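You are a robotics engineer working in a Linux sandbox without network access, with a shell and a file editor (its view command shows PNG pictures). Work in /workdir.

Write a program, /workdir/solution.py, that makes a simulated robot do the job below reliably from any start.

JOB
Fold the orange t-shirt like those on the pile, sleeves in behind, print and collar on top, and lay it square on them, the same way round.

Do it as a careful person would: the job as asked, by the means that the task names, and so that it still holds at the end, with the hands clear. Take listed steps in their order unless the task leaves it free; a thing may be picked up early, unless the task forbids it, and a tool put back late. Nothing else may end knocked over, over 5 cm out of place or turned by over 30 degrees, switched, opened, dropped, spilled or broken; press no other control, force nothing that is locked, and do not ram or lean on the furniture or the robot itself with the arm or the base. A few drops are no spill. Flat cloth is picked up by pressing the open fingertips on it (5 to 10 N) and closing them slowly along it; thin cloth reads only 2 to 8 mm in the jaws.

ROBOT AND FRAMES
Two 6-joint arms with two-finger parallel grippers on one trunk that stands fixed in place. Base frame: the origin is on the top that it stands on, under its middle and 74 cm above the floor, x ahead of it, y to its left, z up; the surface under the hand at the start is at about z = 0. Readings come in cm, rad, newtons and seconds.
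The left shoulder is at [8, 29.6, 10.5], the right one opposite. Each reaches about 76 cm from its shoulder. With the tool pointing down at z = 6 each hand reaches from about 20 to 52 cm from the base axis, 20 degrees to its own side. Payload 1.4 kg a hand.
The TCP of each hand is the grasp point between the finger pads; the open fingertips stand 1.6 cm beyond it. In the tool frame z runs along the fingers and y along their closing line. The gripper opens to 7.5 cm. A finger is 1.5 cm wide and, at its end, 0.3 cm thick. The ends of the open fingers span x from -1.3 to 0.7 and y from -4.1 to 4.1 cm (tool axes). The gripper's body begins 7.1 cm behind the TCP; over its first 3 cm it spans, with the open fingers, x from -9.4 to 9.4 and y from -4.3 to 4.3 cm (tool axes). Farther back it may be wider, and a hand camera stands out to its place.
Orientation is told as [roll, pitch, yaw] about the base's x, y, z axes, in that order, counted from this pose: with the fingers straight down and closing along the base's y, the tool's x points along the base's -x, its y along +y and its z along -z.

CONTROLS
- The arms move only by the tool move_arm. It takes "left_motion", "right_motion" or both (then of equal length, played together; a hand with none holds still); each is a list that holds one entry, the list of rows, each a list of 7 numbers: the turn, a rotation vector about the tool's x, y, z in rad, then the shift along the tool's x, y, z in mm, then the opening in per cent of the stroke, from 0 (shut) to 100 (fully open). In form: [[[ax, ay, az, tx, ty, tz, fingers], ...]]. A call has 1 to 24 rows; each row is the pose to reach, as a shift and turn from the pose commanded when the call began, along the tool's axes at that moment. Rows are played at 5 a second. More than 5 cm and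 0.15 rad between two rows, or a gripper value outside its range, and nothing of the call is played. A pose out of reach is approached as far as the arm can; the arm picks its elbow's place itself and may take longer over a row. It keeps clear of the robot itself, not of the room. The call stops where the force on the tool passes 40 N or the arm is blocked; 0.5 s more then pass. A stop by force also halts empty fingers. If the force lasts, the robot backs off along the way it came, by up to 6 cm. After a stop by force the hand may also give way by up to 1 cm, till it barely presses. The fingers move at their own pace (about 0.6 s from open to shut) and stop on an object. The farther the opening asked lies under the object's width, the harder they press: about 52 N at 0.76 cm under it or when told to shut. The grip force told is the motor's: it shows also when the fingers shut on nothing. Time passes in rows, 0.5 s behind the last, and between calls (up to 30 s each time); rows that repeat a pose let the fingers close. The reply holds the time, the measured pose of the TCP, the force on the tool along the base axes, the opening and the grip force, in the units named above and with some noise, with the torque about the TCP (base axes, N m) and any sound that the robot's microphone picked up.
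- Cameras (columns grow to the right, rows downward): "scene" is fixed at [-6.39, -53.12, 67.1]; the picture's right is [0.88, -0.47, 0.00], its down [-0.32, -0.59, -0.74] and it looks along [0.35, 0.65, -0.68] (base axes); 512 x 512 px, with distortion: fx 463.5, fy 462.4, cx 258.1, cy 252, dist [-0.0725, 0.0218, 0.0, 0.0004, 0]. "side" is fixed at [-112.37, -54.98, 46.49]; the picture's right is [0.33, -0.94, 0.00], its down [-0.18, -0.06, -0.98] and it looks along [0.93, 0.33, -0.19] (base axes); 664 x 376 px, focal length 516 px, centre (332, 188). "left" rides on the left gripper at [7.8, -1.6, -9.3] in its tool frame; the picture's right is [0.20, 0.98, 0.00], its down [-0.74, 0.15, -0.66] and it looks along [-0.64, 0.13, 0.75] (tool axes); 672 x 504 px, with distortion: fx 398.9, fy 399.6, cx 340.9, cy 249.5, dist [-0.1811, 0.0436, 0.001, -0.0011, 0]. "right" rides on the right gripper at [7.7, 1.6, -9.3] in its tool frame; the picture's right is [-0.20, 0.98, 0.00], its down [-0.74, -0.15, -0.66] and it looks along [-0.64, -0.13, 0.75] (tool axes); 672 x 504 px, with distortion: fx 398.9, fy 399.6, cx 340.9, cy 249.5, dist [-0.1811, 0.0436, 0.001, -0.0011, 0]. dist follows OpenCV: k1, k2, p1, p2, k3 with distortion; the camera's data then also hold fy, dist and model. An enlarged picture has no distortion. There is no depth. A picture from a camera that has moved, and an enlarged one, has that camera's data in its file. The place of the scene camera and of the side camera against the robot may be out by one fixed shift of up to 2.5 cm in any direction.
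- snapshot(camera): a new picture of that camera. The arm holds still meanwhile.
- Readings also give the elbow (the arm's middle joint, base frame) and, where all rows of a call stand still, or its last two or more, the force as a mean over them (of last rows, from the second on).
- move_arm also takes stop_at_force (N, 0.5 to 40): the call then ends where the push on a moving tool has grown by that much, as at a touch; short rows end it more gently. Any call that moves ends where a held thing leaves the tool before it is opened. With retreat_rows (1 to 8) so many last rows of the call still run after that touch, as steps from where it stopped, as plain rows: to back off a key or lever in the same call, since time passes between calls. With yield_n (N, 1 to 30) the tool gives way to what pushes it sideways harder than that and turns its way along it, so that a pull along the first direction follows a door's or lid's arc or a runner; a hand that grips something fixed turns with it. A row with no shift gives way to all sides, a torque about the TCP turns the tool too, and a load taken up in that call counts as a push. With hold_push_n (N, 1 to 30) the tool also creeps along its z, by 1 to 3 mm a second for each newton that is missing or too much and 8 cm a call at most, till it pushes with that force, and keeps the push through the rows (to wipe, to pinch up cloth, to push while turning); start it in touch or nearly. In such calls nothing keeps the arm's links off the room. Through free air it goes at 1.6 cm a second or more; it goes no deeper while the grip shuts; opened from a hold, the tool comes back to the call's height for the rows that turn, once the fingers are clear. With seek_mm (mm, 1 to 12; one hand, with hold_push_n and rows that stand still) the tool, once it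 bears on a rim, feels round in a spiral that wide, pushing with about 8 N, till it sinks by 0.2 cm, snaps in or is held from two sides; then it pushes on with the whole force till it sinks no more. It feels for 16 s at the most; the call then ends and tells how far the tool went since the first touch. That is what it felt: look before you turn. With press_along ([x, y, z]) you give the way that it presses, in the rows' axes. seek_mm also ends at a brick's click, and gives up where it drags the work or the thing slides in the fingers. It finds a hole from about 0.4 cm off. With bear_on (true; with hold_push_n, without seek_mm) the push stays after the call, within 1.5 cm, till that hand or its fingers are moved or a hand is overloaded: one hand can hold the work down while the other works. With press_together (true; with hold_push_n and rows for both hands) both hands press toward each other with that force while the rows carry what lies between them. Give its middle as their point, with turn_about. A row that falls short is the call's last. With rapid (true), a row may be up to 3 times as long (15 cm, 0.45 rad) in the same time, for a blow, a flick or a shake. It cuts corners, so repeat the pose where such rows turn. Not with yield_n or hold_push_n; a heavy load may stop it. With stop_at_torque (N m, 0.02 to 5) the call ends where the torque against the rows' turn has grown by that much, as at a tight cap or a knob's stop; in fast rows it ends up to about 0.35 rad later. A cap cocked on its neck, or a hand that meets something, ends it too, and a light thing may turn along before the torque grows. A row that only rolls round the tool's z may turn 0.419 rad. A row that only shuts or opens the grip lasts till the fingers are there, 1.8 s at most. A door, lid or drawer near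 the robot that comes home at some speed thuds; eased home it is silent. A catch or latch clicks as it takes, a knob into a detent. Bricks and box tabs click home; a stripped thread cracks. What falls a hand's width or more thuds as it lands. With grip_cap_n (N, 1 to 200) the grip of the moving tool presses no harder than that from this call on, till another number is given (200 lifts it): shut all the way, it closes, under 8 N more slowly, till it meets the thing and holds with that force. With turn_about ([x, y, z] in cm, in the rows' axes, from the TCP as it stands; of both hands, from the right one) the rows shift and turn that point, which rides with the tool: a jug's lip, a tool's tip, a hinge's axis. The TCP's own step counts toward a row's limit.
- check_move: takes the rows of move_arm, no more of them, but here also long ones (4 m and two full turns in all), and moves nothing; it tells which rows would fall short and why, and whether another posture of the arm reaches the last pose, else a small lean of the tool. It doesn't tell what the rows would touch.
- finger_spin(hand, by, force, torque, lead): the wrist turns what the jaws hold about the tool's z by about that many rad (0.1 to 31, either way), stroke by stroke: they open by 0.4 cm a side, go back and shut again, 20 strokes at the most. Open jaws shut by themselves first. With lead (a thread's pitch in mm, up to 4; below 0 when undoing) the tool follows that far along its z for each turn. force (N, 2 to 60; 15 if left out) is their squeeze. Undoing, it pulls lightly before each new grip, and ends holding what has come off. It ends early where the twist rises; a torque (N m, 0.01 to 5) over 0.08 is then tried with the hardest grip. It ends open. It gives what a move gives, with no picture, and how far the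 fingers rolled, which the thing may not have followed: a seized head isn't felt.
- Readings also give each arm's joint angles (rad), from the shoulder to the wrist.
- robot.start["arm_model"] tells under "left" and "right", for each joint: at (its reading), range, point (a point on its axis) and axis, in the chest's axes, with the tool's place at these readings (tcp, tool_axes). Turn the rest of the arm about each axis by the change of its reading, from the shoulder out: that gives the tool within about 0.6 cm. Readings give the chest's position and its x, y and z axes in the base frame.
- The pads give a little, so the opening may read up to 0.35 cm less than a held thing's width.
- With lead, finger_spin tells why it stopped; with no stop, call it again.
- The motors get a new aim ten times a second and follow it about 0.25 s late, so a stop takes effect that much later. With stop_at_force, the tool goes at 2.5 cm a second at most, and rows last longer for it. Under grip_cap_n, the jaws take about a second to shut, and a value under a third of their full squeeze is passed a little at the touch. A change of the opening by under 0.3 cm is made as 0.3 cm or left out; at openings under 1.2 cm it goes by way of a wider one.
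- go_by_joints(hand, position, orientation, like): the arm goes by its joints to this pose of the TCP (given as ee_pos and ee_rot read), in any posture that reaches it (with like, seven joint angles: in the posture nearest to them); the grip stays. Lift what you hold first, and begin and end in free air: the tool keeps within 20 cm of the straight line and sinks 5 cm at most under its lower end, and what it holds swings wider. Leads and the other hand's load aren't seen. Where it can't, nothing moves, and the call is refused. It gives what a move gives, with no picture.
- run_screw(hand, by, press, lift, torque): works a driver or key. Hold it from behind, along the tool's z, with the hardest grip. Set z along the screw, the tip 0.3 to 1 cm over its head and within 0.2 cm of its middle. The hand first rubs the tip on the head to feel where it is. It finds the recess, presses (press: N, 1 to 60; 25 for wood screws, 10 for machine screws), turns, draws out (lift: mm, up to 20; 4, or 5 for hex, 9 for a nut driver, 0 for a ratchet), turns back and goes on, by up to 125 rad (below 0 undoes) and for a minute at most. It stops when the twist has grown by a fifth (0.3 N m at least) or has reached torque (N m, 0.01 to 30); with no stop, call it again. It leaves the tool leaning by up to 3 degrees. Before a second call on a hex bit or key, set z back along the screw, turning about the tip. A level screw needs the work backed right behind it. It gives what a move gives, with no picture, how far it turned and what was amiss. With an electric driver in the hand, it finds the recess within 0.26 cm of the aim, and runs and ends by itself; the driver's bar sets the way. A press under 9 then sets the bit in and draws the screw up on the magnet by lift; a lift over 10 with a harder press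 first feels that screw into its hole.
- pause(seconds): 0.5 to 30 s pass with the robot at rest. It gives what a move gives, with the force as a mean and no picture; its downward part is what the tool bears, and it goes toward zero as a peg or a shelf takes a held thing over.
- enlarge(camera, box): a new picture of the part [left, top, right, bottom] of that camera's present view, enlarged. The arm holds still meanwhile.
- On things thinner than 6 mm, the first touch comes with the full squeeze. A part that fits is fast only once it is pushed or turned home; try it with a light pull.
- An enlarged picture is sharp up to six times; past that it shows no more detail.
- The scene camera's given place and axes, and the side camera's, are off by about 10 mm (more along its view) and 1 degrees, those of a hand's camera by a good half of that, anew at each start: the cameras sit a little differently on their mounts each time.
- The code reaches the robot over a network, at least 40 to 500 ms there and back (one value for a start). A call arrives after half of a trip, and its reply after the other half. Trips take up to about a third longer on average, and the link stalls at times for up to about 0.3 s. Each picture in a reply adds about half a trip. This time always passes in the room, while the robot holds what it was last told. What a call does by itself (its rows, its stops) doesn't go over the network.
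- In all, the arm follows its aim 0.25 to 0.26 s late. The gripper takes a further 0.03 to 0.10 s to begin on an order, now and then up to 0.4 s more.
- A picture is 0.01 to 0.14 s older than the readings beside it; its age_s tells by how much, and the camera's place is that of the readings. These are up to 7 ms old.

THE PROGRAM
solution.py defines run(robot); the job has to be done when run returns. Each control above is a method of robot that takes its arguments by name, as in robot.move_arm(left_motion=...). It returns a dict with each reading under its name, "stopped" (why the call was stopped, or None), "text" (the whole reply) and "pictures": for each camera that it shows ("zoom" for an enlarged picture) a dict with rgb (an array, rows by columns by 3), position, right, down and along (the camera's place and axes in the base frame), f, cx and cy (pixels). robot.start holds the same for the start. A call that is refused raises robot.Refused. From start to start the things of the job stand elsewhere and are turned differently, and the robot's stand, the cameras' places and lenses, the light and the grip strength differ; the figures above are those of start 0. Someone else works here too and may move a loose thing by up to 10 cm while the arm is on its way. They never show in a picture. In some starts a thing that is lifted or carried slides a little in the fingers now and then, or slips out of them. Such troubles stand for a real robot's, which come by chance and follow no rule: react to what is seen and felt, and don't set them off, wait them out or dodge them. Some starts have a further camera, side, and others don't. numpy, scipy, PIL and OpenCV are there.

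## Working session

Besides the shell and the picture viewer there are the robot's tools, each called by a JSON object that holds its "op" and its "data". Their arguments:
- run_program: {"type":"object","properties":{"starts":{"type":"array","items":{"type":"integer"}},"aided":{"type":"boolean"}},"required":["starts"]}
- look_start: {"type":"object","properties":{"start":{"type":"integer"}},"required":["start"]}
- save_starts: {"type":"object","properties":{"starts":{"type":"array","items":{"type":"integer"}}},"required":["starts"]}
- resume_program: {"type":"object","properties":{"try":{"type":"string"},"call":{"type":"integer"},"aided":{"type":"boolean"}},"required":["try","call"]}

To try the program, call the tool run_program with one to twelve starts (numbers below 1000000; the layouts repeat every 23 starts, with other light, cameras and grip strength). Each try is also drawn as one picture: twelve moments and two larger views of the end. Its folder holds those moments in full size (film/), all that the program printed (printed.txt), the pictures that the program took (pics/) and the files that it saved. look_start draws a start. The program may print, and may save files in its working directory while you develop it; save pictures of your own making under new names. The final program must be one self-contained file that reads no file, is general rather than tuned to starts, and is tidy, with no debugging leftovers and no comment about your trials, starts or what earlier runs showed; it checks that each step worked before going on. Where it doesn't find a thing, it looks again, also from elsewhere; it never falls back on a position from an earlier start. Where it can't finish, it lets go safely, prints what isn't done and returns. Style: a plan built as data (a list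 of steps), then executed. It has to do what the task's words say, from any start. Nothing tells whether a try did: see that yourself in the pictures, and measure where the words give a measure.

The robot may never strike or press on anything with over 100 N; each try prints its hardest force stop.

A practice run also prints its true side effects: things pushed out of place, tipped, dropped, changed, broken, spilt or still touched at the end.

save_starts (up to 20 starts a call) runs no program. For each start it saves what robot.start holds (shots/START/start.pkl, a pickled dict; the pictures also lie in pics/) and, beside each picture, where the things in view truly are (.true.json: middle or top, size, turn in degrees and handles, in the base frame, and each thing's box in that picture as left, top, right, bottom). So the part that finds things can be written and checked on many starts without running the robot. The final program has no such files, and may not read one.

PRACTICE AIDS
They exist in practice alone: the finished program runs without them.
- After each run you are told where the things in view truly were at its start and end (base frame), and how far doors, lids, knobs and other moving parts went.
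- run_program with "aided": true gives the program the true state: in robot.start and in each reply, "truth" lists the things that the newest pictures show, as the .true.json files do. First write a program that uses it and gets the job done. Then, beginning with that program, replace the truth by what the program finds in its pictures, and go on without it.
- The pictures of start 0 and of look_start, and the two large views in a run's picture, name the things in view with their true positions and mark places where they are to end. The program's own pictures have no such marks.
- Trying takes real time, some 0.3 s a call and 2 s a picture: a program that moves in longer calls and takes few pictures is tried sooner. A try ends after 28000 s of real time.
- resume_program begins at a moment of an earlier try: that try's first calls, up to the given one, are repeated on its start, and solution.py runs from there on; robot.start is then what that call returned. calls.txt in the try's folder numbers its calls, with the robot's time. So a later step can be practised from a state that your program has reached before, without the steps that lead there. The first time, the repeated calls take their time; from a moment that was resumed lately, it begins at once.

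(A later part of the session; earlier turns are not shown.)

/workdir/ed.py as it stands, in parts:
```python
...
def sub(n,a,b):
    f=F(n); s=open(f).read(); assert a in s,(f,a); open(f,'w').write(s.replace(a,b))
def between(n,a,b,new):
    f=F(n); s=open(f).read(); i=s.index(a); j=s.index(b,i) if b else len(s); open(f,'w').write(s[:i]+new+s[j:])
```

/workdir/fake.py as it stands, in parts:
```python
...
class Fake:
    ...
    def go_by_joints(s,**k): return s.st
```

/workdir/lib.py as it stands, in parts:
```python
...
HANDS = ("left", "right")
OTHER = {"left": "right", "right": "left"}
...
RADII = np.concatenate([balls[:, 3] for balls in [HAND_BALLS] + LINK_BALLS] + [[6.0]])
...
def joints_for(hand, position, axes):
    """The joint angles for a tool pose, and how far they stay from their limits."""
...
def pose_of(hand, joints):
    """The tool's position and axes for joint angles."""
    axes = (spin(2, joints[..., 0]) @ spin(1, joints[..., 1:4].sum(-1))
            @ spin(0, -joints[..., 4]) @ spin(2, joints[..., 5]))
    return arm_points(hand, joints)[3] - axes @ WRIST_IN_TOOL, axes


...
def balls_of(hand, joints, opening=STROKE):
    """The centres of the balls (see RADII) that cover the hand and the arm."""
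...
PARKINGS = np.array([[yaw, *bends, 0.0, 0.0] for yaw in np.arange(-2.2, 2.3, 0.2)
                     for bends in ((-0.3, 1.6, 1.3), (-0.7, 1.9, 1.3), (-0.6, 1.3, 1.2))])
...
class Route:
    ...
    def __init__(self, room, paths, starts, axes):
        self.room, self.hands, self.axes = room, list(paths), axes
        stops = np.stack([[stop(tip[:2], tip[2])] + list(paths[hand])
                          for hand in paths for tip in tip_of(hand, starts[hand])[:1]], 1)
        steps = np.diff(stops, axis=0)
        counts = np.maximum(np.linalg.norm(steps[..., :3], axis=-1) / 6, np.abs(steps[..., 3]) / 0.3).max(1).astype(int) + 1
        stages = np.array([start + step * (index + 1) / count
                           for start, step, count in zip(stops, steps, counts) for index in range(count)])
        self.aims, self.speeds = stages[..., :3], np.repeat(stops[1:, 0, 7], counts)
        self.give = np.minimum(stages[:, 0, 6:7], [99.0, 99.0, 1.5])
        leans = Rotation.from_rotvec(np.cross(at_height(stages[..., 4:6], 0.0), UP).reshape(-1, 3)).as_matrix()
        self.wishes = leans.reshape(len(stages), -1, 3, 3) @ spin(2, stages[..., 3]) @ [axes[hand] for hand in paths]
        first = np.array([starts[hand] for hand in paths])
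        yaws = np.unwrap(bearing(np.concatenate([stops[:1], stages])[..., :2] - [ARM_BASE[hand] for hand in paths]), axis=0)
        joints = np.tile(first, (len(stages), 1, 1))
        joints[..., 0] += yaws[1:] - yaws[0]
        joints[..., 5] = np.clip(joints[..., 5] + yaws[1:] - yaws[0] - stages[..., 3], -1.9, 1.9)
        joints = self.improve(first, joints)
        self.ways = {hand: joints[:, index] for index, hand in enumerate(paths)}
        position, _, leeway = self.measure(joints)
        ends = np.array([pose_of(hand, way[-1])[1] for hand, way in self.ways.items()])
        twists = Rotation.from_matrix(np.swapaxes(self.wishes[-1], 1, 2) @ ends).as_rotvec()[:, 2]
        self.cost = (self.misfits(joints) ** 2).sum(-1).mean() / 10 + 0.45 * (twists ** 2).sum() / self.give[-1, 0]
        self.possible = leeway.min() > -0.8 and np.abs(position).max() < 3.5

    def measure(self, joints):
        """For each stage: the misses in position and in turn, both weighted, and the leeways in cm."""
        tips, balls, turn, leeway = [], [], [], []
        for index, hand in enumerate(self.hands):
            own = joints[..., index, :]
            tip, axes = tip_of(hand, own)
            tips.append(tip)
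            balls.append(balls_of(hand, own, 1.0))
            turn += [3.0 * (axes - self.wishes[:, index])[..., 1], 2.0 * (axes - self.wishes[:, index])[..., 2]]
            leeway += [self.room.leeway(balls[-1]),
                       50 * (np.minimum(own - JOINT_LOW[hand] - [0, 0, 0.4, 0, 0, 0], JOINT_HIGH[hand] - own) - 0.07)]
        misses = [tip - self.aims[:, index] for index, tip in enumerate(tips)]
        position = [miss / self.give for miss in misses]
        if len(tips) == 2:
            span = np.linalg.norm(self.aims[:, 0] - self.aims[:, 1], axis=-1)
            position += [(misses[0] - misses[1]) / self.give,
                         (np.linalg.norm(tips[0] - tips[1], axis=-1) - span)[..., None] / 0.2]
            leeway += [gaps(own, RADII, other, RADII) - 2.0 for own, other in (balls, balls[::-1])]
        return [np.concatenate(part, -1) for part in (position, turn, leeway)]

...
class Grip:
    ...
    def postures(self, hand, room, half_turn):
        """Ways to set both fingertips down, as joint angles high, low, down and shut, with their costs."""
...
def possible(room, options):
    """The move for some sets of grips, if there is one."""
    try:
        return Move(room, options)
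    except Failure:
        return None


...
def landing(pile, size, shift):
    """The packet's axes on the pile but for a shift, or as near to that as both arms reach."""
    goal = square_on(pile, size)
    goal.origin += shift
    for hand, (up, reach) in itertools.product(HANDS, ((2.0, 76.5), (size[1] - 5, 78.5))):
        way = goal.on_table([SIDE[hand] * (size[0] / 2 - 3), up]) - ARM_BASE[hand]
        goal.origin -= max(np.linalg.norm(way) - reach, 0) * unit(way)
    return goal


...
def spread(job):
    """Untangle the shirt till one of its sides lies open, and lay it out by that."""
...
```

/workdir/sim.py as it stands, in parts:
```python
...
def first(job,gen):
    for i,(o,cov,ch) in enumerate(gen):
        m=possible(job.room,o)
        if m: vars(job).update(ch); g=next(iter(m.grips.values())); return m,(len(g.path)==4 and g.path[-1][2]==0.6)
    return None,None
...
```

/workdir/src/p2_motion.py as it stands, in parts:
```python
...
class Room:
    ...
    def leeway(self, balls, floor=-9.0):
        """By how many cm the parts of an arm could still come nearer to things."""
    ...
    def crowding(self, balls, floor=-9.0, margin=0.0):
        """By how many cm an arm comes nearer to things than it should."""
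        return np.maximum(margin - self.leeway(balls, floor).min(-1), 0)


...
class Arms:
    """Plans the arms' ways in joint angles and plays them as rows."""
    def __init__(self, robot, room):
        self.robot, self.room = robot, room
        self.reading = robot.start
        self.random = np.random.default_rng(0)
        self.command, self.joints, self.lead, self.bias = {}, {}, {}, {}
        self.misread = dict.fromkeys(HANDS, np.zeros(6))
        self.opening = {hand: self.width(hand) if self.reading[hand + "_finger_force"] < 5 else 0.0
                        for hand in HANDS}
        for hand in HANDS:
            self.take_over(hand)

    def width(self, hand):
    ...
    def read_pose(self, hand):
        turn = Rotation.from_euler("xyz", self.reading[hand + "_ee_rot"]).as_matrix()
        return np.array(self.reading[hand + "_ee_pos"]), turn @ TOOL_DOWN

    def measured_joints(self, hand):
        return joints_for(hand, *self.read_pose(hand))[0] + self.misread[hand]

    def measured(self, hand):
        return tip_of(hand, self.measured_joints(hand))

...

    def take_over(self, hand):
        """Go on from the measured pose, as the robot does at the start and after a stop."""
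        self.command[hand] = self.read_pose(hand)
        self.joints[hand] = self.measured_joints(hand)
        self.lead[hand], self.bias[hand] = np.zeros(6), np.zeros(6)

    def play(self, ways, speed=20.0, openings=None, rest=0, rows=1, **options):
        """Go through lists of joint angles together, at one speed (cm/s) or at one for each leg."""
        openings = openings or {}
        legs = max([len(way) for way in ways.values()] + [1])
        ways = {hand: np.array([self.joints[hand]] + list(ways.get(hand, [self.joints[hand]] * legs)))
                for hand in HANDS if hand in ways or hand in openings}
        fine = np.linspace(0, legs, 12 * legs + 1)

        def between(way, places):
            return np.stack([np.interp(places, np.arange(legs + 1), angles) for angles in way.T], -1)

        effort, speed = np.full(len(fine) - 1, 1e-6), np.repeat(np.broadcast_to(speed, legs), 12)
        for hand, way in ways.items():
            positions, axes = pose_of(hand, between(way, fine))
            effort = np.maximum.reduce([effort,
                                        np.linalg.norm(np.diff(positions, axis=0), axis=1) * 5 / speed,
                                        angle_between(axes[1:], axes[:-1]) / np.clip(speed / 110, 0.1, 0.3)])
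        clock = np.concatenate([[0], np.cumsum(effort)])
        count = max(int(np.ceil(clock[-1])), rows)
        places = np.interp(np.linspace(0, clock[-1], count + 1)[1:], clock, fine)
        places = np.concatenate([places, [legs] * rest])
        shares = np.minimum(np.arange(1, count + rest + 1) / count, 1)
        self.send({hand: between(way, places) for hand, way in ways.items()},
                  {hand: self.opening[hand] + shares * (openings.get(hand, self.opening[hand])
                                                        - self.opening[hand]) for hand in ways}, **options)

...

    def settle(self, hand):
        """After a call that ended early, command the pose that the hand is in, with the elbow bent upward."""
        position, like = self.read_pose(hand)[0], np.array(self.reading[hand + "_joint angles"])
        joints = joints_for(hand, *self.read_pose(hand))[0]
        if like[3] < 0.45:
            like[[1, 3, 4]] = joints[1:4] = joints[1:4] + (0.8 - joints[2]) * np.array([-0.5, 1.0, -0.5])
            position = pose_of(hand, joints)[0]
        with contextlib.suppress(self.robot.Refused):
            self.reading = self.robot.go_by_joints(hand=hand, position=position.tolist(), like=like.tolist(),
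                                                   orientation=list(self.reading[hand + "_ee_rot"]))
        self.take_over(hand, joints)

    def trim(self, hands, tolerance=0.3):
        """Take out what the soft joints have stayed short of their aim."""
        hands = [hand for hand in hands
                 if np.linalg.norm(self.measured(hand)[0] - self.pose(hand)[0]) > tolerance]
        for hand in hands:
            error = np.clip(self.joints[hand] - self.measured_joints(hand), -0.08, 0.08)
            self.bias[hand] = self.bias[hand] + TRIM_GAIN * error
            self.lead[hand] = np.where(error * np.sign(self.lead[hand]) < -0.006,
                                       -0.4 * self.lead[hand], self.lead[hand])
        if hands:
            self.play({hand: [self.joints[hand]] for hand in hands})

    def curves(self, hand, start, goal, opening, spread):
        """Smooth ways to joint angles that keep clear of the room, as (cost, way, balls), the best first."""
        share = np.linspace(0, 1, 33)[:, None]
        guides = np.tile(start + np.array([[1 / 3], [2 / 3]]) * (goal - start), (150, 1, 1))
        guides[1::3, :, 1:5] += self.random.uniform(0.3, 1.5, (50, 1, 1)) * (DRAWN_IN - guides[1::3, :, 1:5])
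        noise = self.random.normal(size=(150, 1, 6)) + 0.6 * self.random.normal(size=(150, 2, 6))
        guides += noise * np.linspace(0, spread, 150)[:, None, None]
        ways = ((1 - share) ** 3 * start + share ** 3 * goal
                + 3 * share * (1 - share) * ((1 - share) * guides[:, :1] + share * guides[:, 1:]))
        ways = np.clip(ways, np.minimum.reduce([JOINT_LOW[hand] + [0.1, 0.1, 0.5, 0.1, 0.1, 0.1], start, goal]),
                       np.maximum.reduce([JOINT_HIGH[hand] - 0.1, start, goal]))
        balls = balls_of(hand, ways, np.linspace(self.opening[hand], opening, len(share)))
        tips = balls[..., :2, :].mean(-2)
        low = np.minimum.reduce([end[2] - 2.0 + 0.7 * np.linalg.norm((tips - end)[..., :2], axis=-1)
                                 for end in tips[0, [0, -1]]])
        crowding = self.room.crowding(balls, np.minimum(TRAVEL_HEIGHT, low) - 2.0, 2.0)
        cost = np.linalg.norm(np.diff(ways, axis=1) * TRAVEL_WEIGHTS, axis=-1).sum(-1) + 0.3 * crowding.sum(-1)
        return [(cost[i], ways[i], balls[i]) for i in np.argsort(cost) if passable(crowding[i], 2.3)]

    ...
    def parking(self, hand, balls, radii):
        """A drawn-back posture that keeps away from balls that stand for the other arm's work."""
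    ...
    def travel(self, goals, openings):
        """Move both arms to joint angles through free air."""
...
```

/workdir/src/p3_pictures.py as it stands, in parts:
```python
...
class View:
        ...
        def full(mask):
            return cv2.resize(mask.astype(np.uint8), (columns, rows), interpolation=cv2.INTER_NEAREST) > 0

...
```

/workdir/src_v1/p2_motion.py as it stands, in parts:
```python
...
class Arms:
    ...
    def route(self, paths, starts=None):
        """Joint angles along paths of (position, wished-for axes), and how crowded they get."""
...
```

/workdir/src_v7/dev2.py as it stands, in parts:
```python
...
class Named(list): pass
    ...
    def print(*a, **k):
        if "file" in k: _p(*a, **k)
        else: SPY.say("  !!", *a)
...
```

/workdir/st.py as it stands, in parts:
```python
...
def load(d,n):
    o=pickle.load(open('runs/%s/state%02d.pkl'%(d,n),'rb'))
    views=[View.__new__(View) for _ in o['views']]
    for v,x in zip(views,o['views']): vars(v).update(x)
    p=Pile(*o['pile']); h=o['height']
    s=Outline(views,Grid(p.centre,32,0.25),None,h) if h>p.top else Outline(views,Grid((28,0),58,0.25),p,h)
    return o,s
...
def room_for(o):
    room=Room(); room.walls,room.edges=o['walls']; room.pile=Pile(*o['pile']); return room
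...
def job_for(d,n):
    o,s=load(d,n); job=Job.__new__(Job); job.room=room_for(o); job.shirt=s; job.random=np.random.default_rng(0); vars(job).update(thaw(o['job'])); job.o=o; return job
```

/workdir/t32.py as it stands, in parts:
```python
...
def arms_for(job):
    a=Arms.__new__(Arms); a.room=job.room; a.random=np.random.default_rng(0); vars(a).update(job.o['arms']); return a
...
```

```bash
cd /workdir && cat dry2.py; echo ------; cat st.py; echo -----; cat u15.py; echo ----; cat dry4.py; echo; cat ed.py; cat t32.py | head -30
```

```text
# whole-program dry run with a kinematic robot and scripted shapes:  dry2.py layout seed
import os,sys; os.makedirs('/tmp/dry/%s'%sys.argv[1],exist_ok=True); os.chdir('/tmp/dry/%s'%sys.argv[1]); os.system('rm -f *')
import fake,solution as S,numpy as np,pickle,time,rooms
from solution import Placement,heading,PATTERN,inside
k=int(sys.argv[1]); rng=np.random.default_rng(int(sys.argv[2])); rb=fake.Fake(k); R=rooms.room_of(k); W=20.2
def cached(n,place):
    o=pickle.load(open('/workdir/cache/009_start%s.pkl'%n,'rb')); return place(o['rim'][::5])
c=np.array(rb.start['truth'][0]['centre'][:2]); st={'poly':cached('2_look0',lambda r:r-r.mean(0)+c),'gear':None,'P':None}
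def noisy(P,s=1.0):
    c=P.on_table([0,15]); a=P.collar+s*0.05*rng.normal(); return Placement(c+s*1.2*rng.normal(size=2)-15*heading(a),a,P.sense)
def cm(views,grid,h,pile=None):
    m=inside(st['poly'],grid.points)
    if h>4: m|=R.pile.distance(grid.points)<0
    if st['gear'] is not None: m&=np.linalg.norm(grid.points-st['gear'],axis=-1)>4
    return 1.0*m,np.ones(m.shape,bool)
S.cloth_map=cm; S.print_height=lambda v,m,g:g; S.find_pile=lambda *a:None
def survey(arms,eyes): vars(arms.room).update(vars(R)); return c
S.survey=survey
STRIP=np.clip(PATTERN,[-W/2,-9],[W/2,99]); PACK=S.CORNERS*[W,22.8]; last={}
for n in "lay_out side_fold half_fold drag delivery".split():
    def g(*a,f=getattr(S,n),n=n): o=f(*a); [setattr(q,'last',(n,a)) for G in o for q in G.values()]; o.name=n+'/'+sys._getframe(1).f_code.co_name; return o
    setattr(S,n,g)
perform=S.perform
def perf(arms,move):
    res=perform(arms,move); n,a=next(iter(move.grips.values())).last; gear=None; P=st['P']; sh=st.get('sh')
    if n=='lay_out':
        P=noisy(a[1]); f=rng.choice([-1,1])
        if len(a[0])==1: sh=cached('2_look1',lambda r:(r-r.mean(0))[:,::-1]-[24,0])
        elif a[2] is S.FOLD_LINE_DROPS: P=Placement(P.on_table([-W/2,-22.3]),P.collar,P.sense); sh=np.minimum(PATTERN,[W/2,99]); st['up']=not st.get('up',rng.random()<.5); gear=[-3,25] if st['up'] else None
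        elif rng.random()<0.6: sh=(PATTERN-[5,18])@np.array([[.641,.767],[-.767,.641]])*[1,f]; sh=sh[sh[:,0]<1]
        else: sh=np.minimum(PATTERN[:,::-1]-[36,0],[1,99])
    if n=='side_fold': sh=STRIP
    if n=='half_fold': P=noisy(S.folded(P),.7); sh=PACK
    if n=='drag': sh=a[0].on_shirt(st['poly']) if a[0].collar==0 else sh; P=noisy(a[2],.4)
    if n=='delivery': P=noisy(a[2],1.5)
    if sh is PACK: gear=[0,7.5]
    st.update(P=P,sh=sh,poly=P.on_table(sh),gear=None if gear is None else P.on_table(gear)); return res
S.perform=perf
S.MOST_MOVES=18; t=time.time(); S.run(rb); print(open('brief.txt').read() if len(sys.argv)>3 else 'L%d '%k+' '.join(l.split()[1].split('/')[l.split()[1].startswith('lay_out')]+':'+l.split('after ')[1].split()[0] if l.startswith('  >') else l.strip() for l in open('brief.txt') if not l.startswith(('LOOK','   ok','   wid','   pile','SURV','   TRUE','   span','   sides'))),round(time.time()-t))
------
from lib import *
import pickle,glob,re,os
np.set_printoptions(precision=1, suppress=True, linewidth=200)
def load(d,n):
    o=pickle.load(open('runs/%s/state%02d.pkl'%(d,n),'rb'))
    views=[View.__new__(View) for _ in o['views']]
    for v,x in zip(views,o['views']): vars(v).update(x)
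    p=Pile(*o['pile']); h=o['height']
    s=Outline(views,Grid(p.centre,32,0.25),None,h) if h>p.top else Outline(views,Grid((28,0),58,0.25),p,h)
    return o,s
def from_mask(mask,pr,grid):
    s=Outline.__new__(Outline); s.grid=grid; s.mask=mask; s.print=pr; s.print_area=pr.sum()*grid.cell**2; s.height=0.4
    s.area,s.centre=mask.sum()*grid.cell**2,grid.points[mask].mean(0)
    s.depth=grid.cell*(ndimage.distance_transform_edt(mask)-ndimage.distance_transform_edt(~mask))
    s.outward=-unit(np.stack(np.gradient(ndimage.gaussian_filter(s.depth,0.6/grid.cell)),-1)+1e-9)
    rim=max(cv2.findContours(mask.astype(np.uint8),cv2.RETR_EXTERNAL,cv2.CHAIN_APPROX_NONE)[0],key=len)
    s.rim=grid.points[rim[:,0,1],rim[:,0,0]]; return s
G=Grid((28,0),58,0.25)
def moves(d):
    out={}; n=None
    for l in open('runs/%s/brief.txt'%d):
        m=re.match(r'LOOK (\d+)',l)
        if m: n=int(m.group(1)); out[n]=dict(name='-',grips={},broke=False,line='')
        if l.startswith('  >'): out[n].update(name=l.split()[1],line=l,grips={h:np.array(list(map(float,p.split()))) for h,p in re.findall(r' ([LR])\[([^\]]*)\]',l)})
        if l.startswith('   PARAM'): out[n]['P']=eval(l[9:])
        if l.startswith('  !!') and n is not None: out[n]['broke']=True
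    return out
def states(run):
    f='cache/st_%s.pkl'%run
    if not os.path.exists(f):
        R=[]
        for d in sorted([os.path.basename(d) for d in glob.glob('runs/%s_start*'%run)],key=lambda d:int(d.split('start')[1])):
            M=moves(d)
            for n in M:
                if n and M[n-1]['broke'] and M[n]['broke']: continue
                if os.path.exists('runs/%s/mask%02d.pkl'%(d,n)):
                    o=pickle.load(open('runs/%s/mask%02d.pkl'%(d,n),'rb'))
                    if o['shape']==G.points.shape[:2]: R.append(dict(o,d=d,n=n,by=M.get(n-1),next=M[n]))
                    continue
                o,s=load(d,n)
                if s.grid.points.shape!=G.points.shape: continue
                R.append(dict(d=d,n=n,mask=np.packbits(s.mask),pr=np.packbits(s.print),truth=o['truth'],by=M.get(n-1),next=M[n]))
        pickle.dump(R,open(f,'wb'))
    return pickle.load(open(f,'rb'))
def outline(r):
    sh=G.points.shape[:2]; u=lambda m:np.unpackbits(m)[:sh[0]*sh[1]].reshape(sh).astype(bool)
    return from_mask(u(r['mask']),u(r['pr']),G)
def room_for(o):
    room=Room(); room.walls,room.edges=o['walls']; room.pile=Pile(*o['pile']); return room
def thaw(x):
    if isinstance(x, tuple) and isinstance(x[0], str) and x[0] in "PF": return (Placement if x[0] == "P" else Form)(*thaw(x[1:]))
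    if isinstance(x, dict): return {k: thaw(v) for k, v in x.items()}
    return type(x)(thaw(v) for v in x) if isinstance(x, (list, tuple)) else x
def job_for(d,n):
    o,s=load(d,n); job=Job.__new__(Job); job.room=room_for(o); job.shirt=s; job.random=np.random.default_rng(0); vars(job).update(thaw(o['job'])); job.o=o; return job
-----
from st import *
import mont,sys
I=[]
L=[('038_start93',8),('038_start95',9),('038_start101',16),('038_start106',13),('038_start108',10),('038_start113',12),('038_start301',7),('037_start69',13),('037_start69',14),('037_start79',7),('037_start278',9),('037_start70',10)]
for d,n in L:
    job=job_for(d,n); s=job.shirt; e=find_emblem(s.views,s.centre,12,s.height+1.3)
    if e is None: print(d,n,'no emblem'); continue
    sh,size=s.rectangle(job.shape); c=find_collar(s.views,e,sh.axes[1]); t=job.o['truth']; g=Grid(s.centre,18,0.125); Z=[]
    for h in (1.3,2.0):
        cl,seen=cloth_map(s.views,g,h,job.room.pile); nr=ndimage.distance_transform_edt(~seen,return_indices=True)[1]; m=blobs(ndimage.binary_fill_holes(shrunk(grown(cl[tuple(nr)]>0.8,8),8)),100)[0]; Z.append(fit_rectangle(g.points[m],sh.collar)[2])
    T=sh.on_shirt(np.array(t['corners']))
    print(d[9:],n,'emb',sh.on_shirt(e),'%.1f'%e[2],'sc',np.array(find_collar.scores)*10,*(() if c is None else ('col',sh.on_shirt(c),'%.1f'%c[2],'crease %.1f'%crease_area(s.views,sh,size,c))),'neck',sh.on_shirt(np.array(t['neck'])),'size',size,*Z,'true',np.sort(T,0)[2:].mean(0)-np.sort(T,0)[:2].mean(0),T.mean(0)-[0,size[1]/2])
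----
# planning-only chain from the work place on:  dry4.py seed layouts...
from maps import *
import lib,sys,time,st
np.set_printoptions(precision=1, suppress=True)
W=20.2; rng=np.random.default_rng(int(sys.argv[1])); ims=[]
def noisy(P,s=1.0):
    c=P.on_table([0,15]); a=P.collar+s*0.05*rng.normal(); return Placement(c+s*1.2*rng.normal(size=2)-15*heading(a),a,P.sense)
SH=[np.minimum(PATTERN,[W/2,99]),np.clip(PATTERN,[-W/2,-9],[W/2,99]),CORNERS*[W,22.8]]
Job.find_pile_again=lambda *a:None
for k in map(int,sys.argv[2:]):
    t=time.process_time(); job=Job.__new__(Job); job.room=room=room_of(k); job.random=rng; job.width=W; out='L%d'%k; shapes=[]
    places=sorted(((*p,h) for h in (HANDS,HANDS[::-1]) for p in placements(lambda s:spread_cost(room,s,W,h),rng)),key=lambda p:p[0])
    P=noisy(places[0][1]); n=0
    for _ in range(9):
        poly=P.on_table(SH[n]); job.shirt=s=st.from_mask(inside(poly,st.G.points),np.zeros(st.G.points.shape[:2],bool),st.G); s.emblem=lambda:P.on_table([0,7]); shapes.append((poly,[(200,0,0),(0,140,0),(0,0,255)][n]))
        job.form=[lambda:as_half_open(s,W),lambda:as_strip(s,P,W),lambda:as_packet(s,P,np.array([W,22.8]))][n]()
        if not job.form: out+=' noform'; break
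        for options,cov,known in PLAN[n+1].propose(job):
            m=possible(room,options)
            if m: break
        else: out+=' STUCK'; break
        slid=list(known)==['shape']; miss=max(abs(Rotation.from_matrix(m.route.wishes[-1,i].T@pose_of(h,m.route.ways[h][-1])[1]).as_rotvec()[2]) for i,h in enumerate(m.grips))
        if slid: G=known['shape']; out+=' slide(%.0f,%.0f)'%(np.linalg.norm(G.on_table([0,15])-P.on_table([0,15])),np.degrees(wrap(G.collar-P.collar))); P=noisy(G,.4); continue
        out+=' %s%.1f/%.0f'%('FHD'[n],m.cost,np.degrees(miss)); n+=1
        if n==2: P=noisy(folded(P),.4)
        if n==3: out+=' short %.1f'%np.linalg.norm(landing(room.pile,job.form.size).origin-square_on(room.pile,job.form.size).origin); break
    print(out,'cpu%.0f'%(time.process_time()-t),flush=True); cv2.imwrite('/tmp/map%02d.png'%k,mapimg(room,shapes,'L%d'%k,0.38))

import glob
def F(n): return glob.glob('/workdir/src/%s*.py'%n)[0]
def sub(n,a,b):
    f=F(n); s=open(f).read(); assert a in s,(f,a); open(f,'w').write(s.replace(a,b))
def between(n,a,b,new):
    f=F(n); s=open(f).read(); i=s.index(a); j=s.index(b,i) if b else len(s); open(f,'w').write(s[:i]+new+s[j:])
from st import *
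import sys,time
def arms_for(job):
    a=Arms.__new__(Arms); a.room=job.room; a.random=np.random.default_rng(0); vars(a).update(job.o['arms']); return a
if __name__=='__main__':
  for d,n in (('037_start69',1),('037_start69',15),('037_start78',6),('037_start91',0),('037_start91',5)):
    job=job_for(d,n); a=arms_for(job); job.arms=a
    for options,*_ in spread(job):
        m=possible(job.room,options)
        if m: break
    goals={h:m.postures[h][0] if h in m.grips else a.parking(h,balls_of(o,np.concatenate([m.postures[o],m.route.ways[o]])),RADII+4) for h,o in OTHER.items()}
    print(d,n,[(h,g.point) for h,g in m.grips.items()])
    for h in HANDS:
        b=balls_of(h,goals[h]); lw=job.room.leeway(b)
        print('  ',h,a.joints[h],'->',goals[h],'leeway %.1f @%d'%(lw.min(),lw.argmin()),'curves',[len(a.curves(h,a.joints[h],goals[h],s)) for s in(.7,1.2,1.8)])
```

```bash
cd /workdir && cat > e40.py <<'EOF'
from ed import *
between('p2','    def measured_joints(self, hand):','    def measured(self, hand):','''    def read_joints(self, hand):
        return joints_for(hand, *self.read_pose(hand))[0]

    def measured_joints(self, hand):
        return self.read_joints(hand) + self.misread[hand]

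''')
sub('p2','            self.take_over(hand)\n','            self.take_over(hand, self.read_joints(hand))\n')
between('p2','    def take_over(self, hand):','    def play(','''    def take_over(self, hand, joints):
        """Go on from joint angles, as they are read, that the robot holds as its command."""
        self.command[hand] = pose_of(hand, joints)
        self.joints[hand] = joints + self.misread[hand]
        self.lead[hand], self.bias[hand] = np.zeros(6), np.zeros(6)

''')
between('p2','    def settle(self, hand):','    def trim(','''    def settle(self, hand):
        """After a call that ended early, command the pose that the hand is in, with the elbow bent upward."""
        joints, like = self.read_joints(hand), np.array(self.reading[hand + "_joint angles"])
        self.take_over(hand, joints)
        if like[3] < 0.45:
            like[[1, 3, 4]] = joints[1:4] = joints[1:4] + (0.8 - joints[2]) * np.array([-0.5, 1.0, -0.5])
        with contextlib.suppress(self.robot.Refused):
            self.reading = self.robot.go_by_joints(hand=hand, position=pose_of(hand, joints)[0].tolist(),
                                                   orientation=list(self.reading[hand + "_ee_rot"]), like=like.tolist())
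            self.take_over(hand, joints)

''')
sub('p2','[0.1, 0.1, 0.5, 0.1, 0.1, 0.1]','[0.1, 0.1, 0.57, 0.1, 0.1, 0.1]')
sub('p7','[0, 0, 0.4, 0, 0, 0]','[0, 0, 0.5, 0, 0, 0]')
sub('p9','(2.0, 76.5), (size[1] - 5, 78.5)','(2.0, 76.1), (size[1] - 5, 78.1)')
sub('p7','''        self.possible = leeway.min() > -0.8 and np.abs(position).max() < 3.5
''','''        halfway = self.measure(joints - np.diff(joints, axis=0, prepend=first[None]) / 2)[2]
        self.possible = leeway.min() > -0.8 and halfway.min() > -1.3 and np.abs(position).max() < 3.5
''')
EOF
python e40.py; ./build.sh; cat build.sh; grep -h "broken off" runs/03[78]*/brief.txt | sed 's/[0-9.]\+/N/g' | sort | uniq -c; cat fake.py | head -60
```

```text
#!/bin/sh
cd /workdir; cat src/p[1-9a-c]_*.py > lib.py; cat lib.py "$@" > solution.py
     18   !! A move had to be broken off: a pinch took no clothN
     11   !! A move had to be broken off: a pose was out of reachN
      1   !! A move had to be broken off: stopped in row N (left hand): the arm was blocked; the commanded pose is now the measured oneN
      1   !! A move had to be broken off: stopped in row N (left hand): the force on the tool passed its limit at N N (the readings are from after the stop); the commanded pose is now the measured oneN
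      3   !! A move had to be broken off: stopped in row N (left hand): the held thing left the tool; the commanded pose is now the measured oneN
      2   !! A move had to be broken off: stopped in row N (right hand): the force on the tool passed its limit at N N (the readings are from after the stop); the commanded pose is now the measured oneN
      5   !! A move had to be broken off: stopped in row N (right hand): the held thing left the tool; the commanded pose is now the measured oneN
     19   !! A move had to be broken off: there is no clear way for the armsN
# kinematic stand-in robot for dry runs
import pickle,numpy as np,copy,json
from scipy.spatial.transform import Rotation as Rot
import solution as S
class Fake:
    class Refused(Exception): pass
    def __init__(s,start):
        s.start=pickle.load(open(f'/workdir/shots/{start}/start.pkl','rb'))
        s.start['truth']=json.load(open(f'/workdir/shots/{start}/pics/000_scene.true.json'))['things']
        s.st=copy.copy(s.start); s.c={h:(np.array(s.st[h+'_ee_pos']),Rot.from_euler('xyz',s.st[h+'_ee_rot']).as_matrix()@S.TOOL_DOWN) for h in S.HANDS}
    def move_arm(s,**k):
        m=3 if k.get('rapid') else 1
        for h in S.HANDS:
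            if h+'_motion' in k:
                p,R=q0=s.c[h]
                for i,r in enumerate(k[h+'_motion'][0]):
                    q=(p+R@np.array(r[3:6])/10,R@Rot.from_rotvec(r[:3]).as_matrix())
                    if S.joints_for(h,*q)[1]<-0.02: print('!!!! unreachable',h,i,q[0],S.joints_for(h,*q))
                    if np.linalg.norm(q[0]-q0[0])>5*m or S.angle_between(q[1],q0[1])>0.15*m: print('!!!! too long',np.linalg.norm(q[0]-q0[0]),S.angle_between(q[1],q0[1]))
                    q0=q
                s.c[h]=q;n=i+1; s.st[h+'_width']=max(0.3,round(r[6]*.075,2))
                s.st[h+'_ee_pos']=list(q[0].round(2));s.st[h+'_ee_rot']=list(Rot.from_matrix(q[1]@S.TOOL_DOWN).as_euler('xyz'))
        s.st['t']+=n*.2+.5
        return copy.copy(s.st)
    def snapshot(s,camera): return {**s.st,'pictures':{camera:s.st['pictures'][camera]}}
    def pause(s,seconds): return s.st
    def check_move(s,**k): return {'text':'ok'}
    def go_by_joints(s,**k): return s.st
```

```bash
cd /workdir && export OMP_NUM_THREADS=1 && cat > u17.py <<'EOF'
from t32 import *
import re,time
L=[]
for d in sorted(glob.glob('runs/038_start*')):
    d=os.path.basename(d); n=None
    for l in open('runs/%s/brief.txt'%d):
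        m=re.match(r'LOOK (\d+)',l)
        if m: n=int(m.group(1))
        if l.startswith('  >'): line=l
        if 'no clear way' in l: L.append((d,n,line))
for d,n,line in L:
    job=job_for(d,n); a=arms_for(job); job.arms=a
    G={h:np.array(list(map(float,p.split()))) for h,p in re.findall(r' ([LR])\[([^\]]*)\]',line)}
    found=None
    for seed in range(4):
        job.random=np.random.default_rng(seed)
        for i,(options,*_) in enumerate(spread(job)):
            if i>12: break
            if all(h[0].upper() in G and np.linalg.norm(g.point-G[h[0].upper()])<0.3 for h,g in options[0].items()):
                found=possible(job.room,options)
                if found: break
        if found: break
    if not found: print(d,n,'not found',line[:60]); continue
    m=found
    goals={h:m.postures[h][0] if h in m.grips else a.parking(h,balls_of(o,np.concatenate([m.postures[o],m.route.ways[o]])),RADII+4) for h,o in OTHER.items()}
    print(d,n,[(h,g.point) for h,g in m.grips.items()])
    for h in m.grips:
        b=balls_of(h,goals[h],m.grips[h].opening); lw=job.room.leeway(b)
        print('  ',h,a.joints[h],'->',goals[h],'leeway %.1f @%d'%(lw.min(),lw.argmin()),'curves',[len(a.curves(h,a.joints[h],goals[h],m.grips[h].opening,s)) for s in(.7,1.2,1.8)])
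    pickle.dump((job.o['walls'],job.o['pile'],job.o['arms'],goals,{h:g.opening for h,g in m.grips.items()}),open('cache/way_%s_%d.pkl'%(d,n),'wb'))
EOF
time python u17.py
```

```text
038_start106 0 [('right', array([ 17.4, -24.6]))]
   right [ 0.1 -0.5  2.   1.2  0.6  1.8] -> [ 0.  -0.2  2.2  1.4  0.2  0.5] leeway -0.5 @62 curves [87, 57, 58]
038_start106 2 [('right', array([ 17.4, -24.1]))]
   right [ 0.1 -0.6  1.9  1.4  0.8  1.7] -> [ 0.  -0.2  2.2  1.4  0.2  0.5] leeway -0.3 @62 curves [91, 57, 61]
038_start92 0 [('right', array([ 22.3, -22.9]))]
   right [ 0.1 -0.6  1.9  1.4  0.8  1.7] -> [ 0.4  0.1  1.9  1.4 -0.  -0. ] leeway 0.3 @72 curves [89, 53, 56]
038_start92 1 [('right', array([ 21.9, -22.9]))]
   right [ 0.1 -0.6  1.9  1.4  0.8  1.7] -> [0.4 0.  2.  1.4 0.  0. ] leeway 0.0 @72 curves [89, 53, 55]
038_start92 2 [('right', array([  4.1, -12.2]))]
   right [ 0.1 -0.6  1.9  1.4  0.8  1.7] -> [ 1.5 -0.5  2.3  1.2  0.4 -1.2] leeway 2.9 @63 curves [44, 29, 25]
038_start92 3 [('right', array([  4.4, -12.5]))]
   right [ 0.1 -0.6  1.9  1.4  0.8  1.7] -> [ 1.6 -0.5  2.3  1.2  0.3 -1.1] leeway 2.8 @63 curves [43, 27, 25]
038_start92 5 [('right', array([ 35.4, -15.8]))]
   right [ 0.3 -0.3  1.6  1.4  0.8  1.7] -> [ 0.5  0.4  1.5  1.3  0.  -0.2] leeway 3.4 @92 curves [109, 69, 71]
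real	0m9.578s
user	0m8.789s
sys	0m0.648s
```

```bash
cd /workdir && export OMP_NUM_THREADS=1 && cat > u18.py <<'EOF'
from st import *
for f in sorted(glob.glob('cache/way_*.pkl')):
    walls,pile,arms,goals,op=pickle.load(open(f,'rb'))
    a=Arms.__new__(Arms); a.room=room_for(dict(walls=walls,pile=pile)); a.random=np.random.default_rng(0); vars(a).update(arms); n=[]
    a.play=lambda *x,**k:n.append(1)
    try: a.travel(goals,op); r=len(n)
    except Failure as e: r=e
    op={**a.opening,**op}
    print(f[10:],r,[(h,a.joints[h],goals[h],[len(a.curves(h,a.joints[h],goals[h],op[h],s)) for s in(.7,1.2,1.8)]) for h in HANDS[:1]],[len(a.curves('right',a.joints['right'],goals['right'],7.5,s)) for s in(.7,1.2,1.8)])
EOF
python u18.py; grep -n -B2 "no clear" runs/038_start92/brief.txt | cut -c1-150
```

```text
038_start106_0.pkl there is no clear way for the arms [('left', array([-1.4, -0.1,  1.1,  1.4,  0. , -1.9]), array([ 0.4, -0.6,  1.3,  1.2,  0. ,  0. ]), [0, 0, 0])] [0, 0, 0]
038_start106_2.pkl there is no clear way for the arms [('left', array([-0.9, -0.3,  1.7,  1.3, -0.5, -1.6]), array([ 0.4, -0.6,  1.3,  1.2,  0. ,  0. ]), [0, 0, 0])] [0, 0, 0]
038_start92_0.pkl there is no clear way for the arms [('left', array([-1.4, -0.1,  1.1,  1.4,  0. , -1.9]), array([ 0.6, -0.7,  1.9,  1.3,  0. ,  0. ]), [0, 0, 0])] [81, 58, 47]
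038_start92_1.pkl there is no clear way for the arms [('left', array([-0.5, -0.1,  1.2,  1.1, -0.6, -1.9]), array([ 0.6, -0.7,  1.9,  1.3,  0. ,  0. ]), [0, 0, 0])] [81, 59, 48]
038_start92_2.pkl there is no clear way for the arms [('left', array([-0.6,  0.2,  1.2,  1.3, -0.6, -1.7]), array([ 0.4, -0.7,  1.9,  1.3,  0. ,  0. ]), [0, 0, 0])] [28, 30, 24]
038_start92_3.pkl there is no clear way for the arms [('left', array([-1.2, -0. ,  1. ,  1.4, -0.3, -1.7]), array([ 0.6, -0.7,  1.9,  1.3,  0. ,  0. ]), [0, 0, 0])] [27, 29, 23]
038_start92_5.pkl there is no clear way for the arms [('left', array([-0.5, -0.2,  1.5,  1.1, -0.7, -1.8]), array([ 0.6, -0.7,  1.9,  1.3,  0. ,  0. ]), [0, 0, 0])] [95, 68, 54]
3-SURVEY [(45, 47.5), (135, 22.0), (-134, 23.5), (-44, 98.0)] left 9 [ 61.9 -17.5] 134 1 right 8 [15.4 14.3] -70 1
4-  > lay_out/string_out [ 52.6 -23.3] -148 -1 cost 0.6 after 0 R[ 22.3 -22.9]
5:  !! A move had to be broken off: there is no clear way for the arms.
6-LOOK 1 @83 t=104 real=155 cpu=21 area 376 print 0 views 4
7-  > lay_out/string_out [ 52.8 -23.8] -148 -1 cost 0.6 after 0 R[ 21.9 -22.9]
8:  !! A move had to be broken off: there is no clear way for the arms.
--
13-  > lay_out/string_out [26.4 24.1] 3 -1 cost 1.4 after 0 L[ 22.2 -22.9]
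14-  > lay_out/string_out [ 52.6 -23.4] 30 1 cost 5.5 after 0 R[  4.1 -12.2]
15:  !! A move had to be broken off: there is no clear way for the arms.
--
20-  > lay_out/string_out [26.5 24.9] 5 -1 cost 1.5 after 0 L[ 22.4 -22.9]
21-  > lay_out/string_out [ 52.2 -23. ] 31 1 cost 4.8 after 0 R[  4.4 -12.5]
22:  !! A move had to be broken off: there is no clear way for the arms.
--
34-LOOK 5 @112 t=170 real=469 cpu=49 area 621 print 0 views 2
35-  > lay_out/string_out [ 52.6 -23.4] -148 -1 cost 0.3 after 0 R[ 35.4 -15.8]
36:  !! A move had to be broken off: there is no clear way for the arms.
```

```bash
cd /workdir && export OMP_NUM_THREADS=1 && cat > u19.py <<'EOF'
from st import *
for f in sorted(glob.glob('cache/way_*.pkl'))[::2]:
    walls,pile,arms,goals,op=pickle.load(open(f,'rb'))
    a=Arms.__new__(Arms); a.room=room=room_for(dict(walls=walls,pile=pile)); a.random=np.random.default_rng(0); vars(a).update(arms)
    h='left'; w=np.linspace(a.joints[h],goals[h],9); lw=room.leeway(balls_of(h,w),9.0); print(f,walls[0],lw.min(1),lw.argmin(1))
    ti=np.c_[np.full(len(PARKINGS),-0.6),PARKINGS[:,1:]]; c=room.crowding(balls_of(h,np.linspace(PARKINGS,ti,9)),10.,2.).max(0)
print(PARKINGS[::3,0]); print(c.reshape(-1,3).T)
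EOF
python u19.py
```

```text
cache/way_038_start106_0.pkl [(array([0.7, 0.7]), np.float64(48.0))] [ 3.4  3.4  3.4  3.4  3.4  3.   1.2 -0.  -1.7] [92 92 92 92 92  9  9  0 94]
cache/way_038_start92_0.pkl [(array([0.7, 0.7]), np.float64(47.5))] [ 3.4  3.4  3.4  3.4  3.4  0.7 -1.4 -2.2 -1.9] [92 92 92 92 92  9  9  9  9]
cache/way_038_start92_2.pkl [(array([0.7, 0.7]), np.float64(47.5))] [ 3.4  3.4  2.3  0.3 -0.9 -2.5 -3.1 -2.8 -1.8] [92 92 13 13  9  9  9  9  9]
cache/way_038_start92_5.pkl [(array([0.7, 0.7]), np.float64(47.5))] [ 3.4  3.4  2.6  0.9 -0.4 -2.1 -2.8 -2.7 -1.9] [92 92 13 13  9  9  9  9  9]
[-2.2 -2.  -1.8 -1.6 -1.4 -1.2 -1.  -0.8 -0.6 -0.4 -0.2  0.   0.2  0.4  0.6  0.8  1.   1.2  1.4  1.6  1.8  2.   2.2]
[[ 3.   2.9  2.7  0.   0.   0.   0.   0.   0.   0.   4.4  8.  10.8 12.5 13.1 13.1 13.1 13.1 13.1 13.  13.1 13.  12.7]
 [ 2.3  1.5  0.4  0.4  0.4  0.4  0.4  0.4  0.4  0.4  0.4  1.4  3.   3.8  3.9  3.9  3.9  4.   3.9  4.   3.9  4.   3.9]
 [ 3.7  3.7  3.7  3.7  3.7  3.7  3.7  3.7  3.7  3.7  3.7  3.7  3.7  3.8  4.1  4.1  4.1  4.1  4.1  4.1  4.1  4.1  3.9]]
```

```bash
cd /workdir && export OMP_NUM_THREADS=1 && cat > u20.py <<'EOF'
from st import *
np.set_printoptions(precision=2)
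walls,pile,arms,goals,op=pickle.load(open('cache/way_038_start92_0.pkl','rb')); room=room_for(dict(walls=walls,pile=pile))
r=np.random.default_rng(0); J=r.uniform([.785,-1,.6,-1.4,0,0],[.785,.5,2.6,1.42,0,0],(40000,6))
lw=room.leeway(balls_of('left',J),10.); i=np.argsort(-lw.min(1))[:12]; print(np.c_[J[i,1:4],lw.min(1)[i],lw.argmin(1)[i],pose_of('left',J[i])[0][:,2]])
for b in ((-0.3,1.6,1.3),(-0.7,1.9,1.3),(-.65,1.9,1.4),(-.3,1.2,1.4),(-.1,.8,1.4),(-.8,2.2,1.4)):
    J=np.array([[y,*b,0,0] for y in np.arange(-.6,1.7,.2)]); print(b,room.crowding(balls_of('left',J),10.,2.),pose_of('left',J[3])[0])
EOF
python u20.py
```

```text
[[-0.8   1.95  1.29  0.64 94.   23.28]
 [-0.76  1.83  1.34  0.54 94.   25.7 ]
 [-0.79  1.9   1.31  0.53 94.   24.38]
 [-0.76  1.83  1.32  0.44 94.   26.21]
 [-0.69  1.7   1.38  0.38  9.   28.17]
 [-0.85  1.97  1.17  0.37 94.   24.58]
 [-0.79  1.98  1.28  0.36  9.   22.12]
 [-0.81  1.99  1.24  0.36  9.   22.79]
 [-0.8   1.97  1.26  0.33  9.   23.14]
 [-0.85  2.01  1.16  0.32  9.   23.73]
 [-0.78  1.82  1.21  0.29 94.   28.28]
 [-0.64  1.59  1.41  0.27  9.   30.67]]
(-0.3, 1.6, 1.3) [ 0.    0.    4.35  8.04 10.79 12.49 13.08 12.69 13.07 12.31 10.45  7.56] [30.81 30.   25.2 ]
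(-0.7, 1.9, 1.3) [0.36 0.36 0.36 1.44 3.01 3.84 3.91 3.35 3.95 3.77 2.82 1.15] [22.51 30.   23.28]
(-0.65, 1.9, 1.4) [1.07 1.07 1.07 1.34 2.9  3.72 3.78 3.22 3.82 3.65 2.71 1.07] [20.84 30.   21.67]
(-0.3, 1.2, 1.4) [0.   0.   2.53 5.7  8.03 9.43 9.84 9.38 9.84 9.29 7.75 5.29] [30.65 30.   36.36]
(-0.1, 0.8, 1.4) [ 0.    0.    3.81  7.35 10.49 12.54 13.44 13.26 13.38 12.31 10.1   6.88] [35.08 30.   43.44]
(-0.8, 2.2, 1.4) [6.01 6.01 6.01 6.01 6.01 6.01 6.01 6.01 6.01 6.01 6.01 6.01] [16.09 30.   14.85]
```

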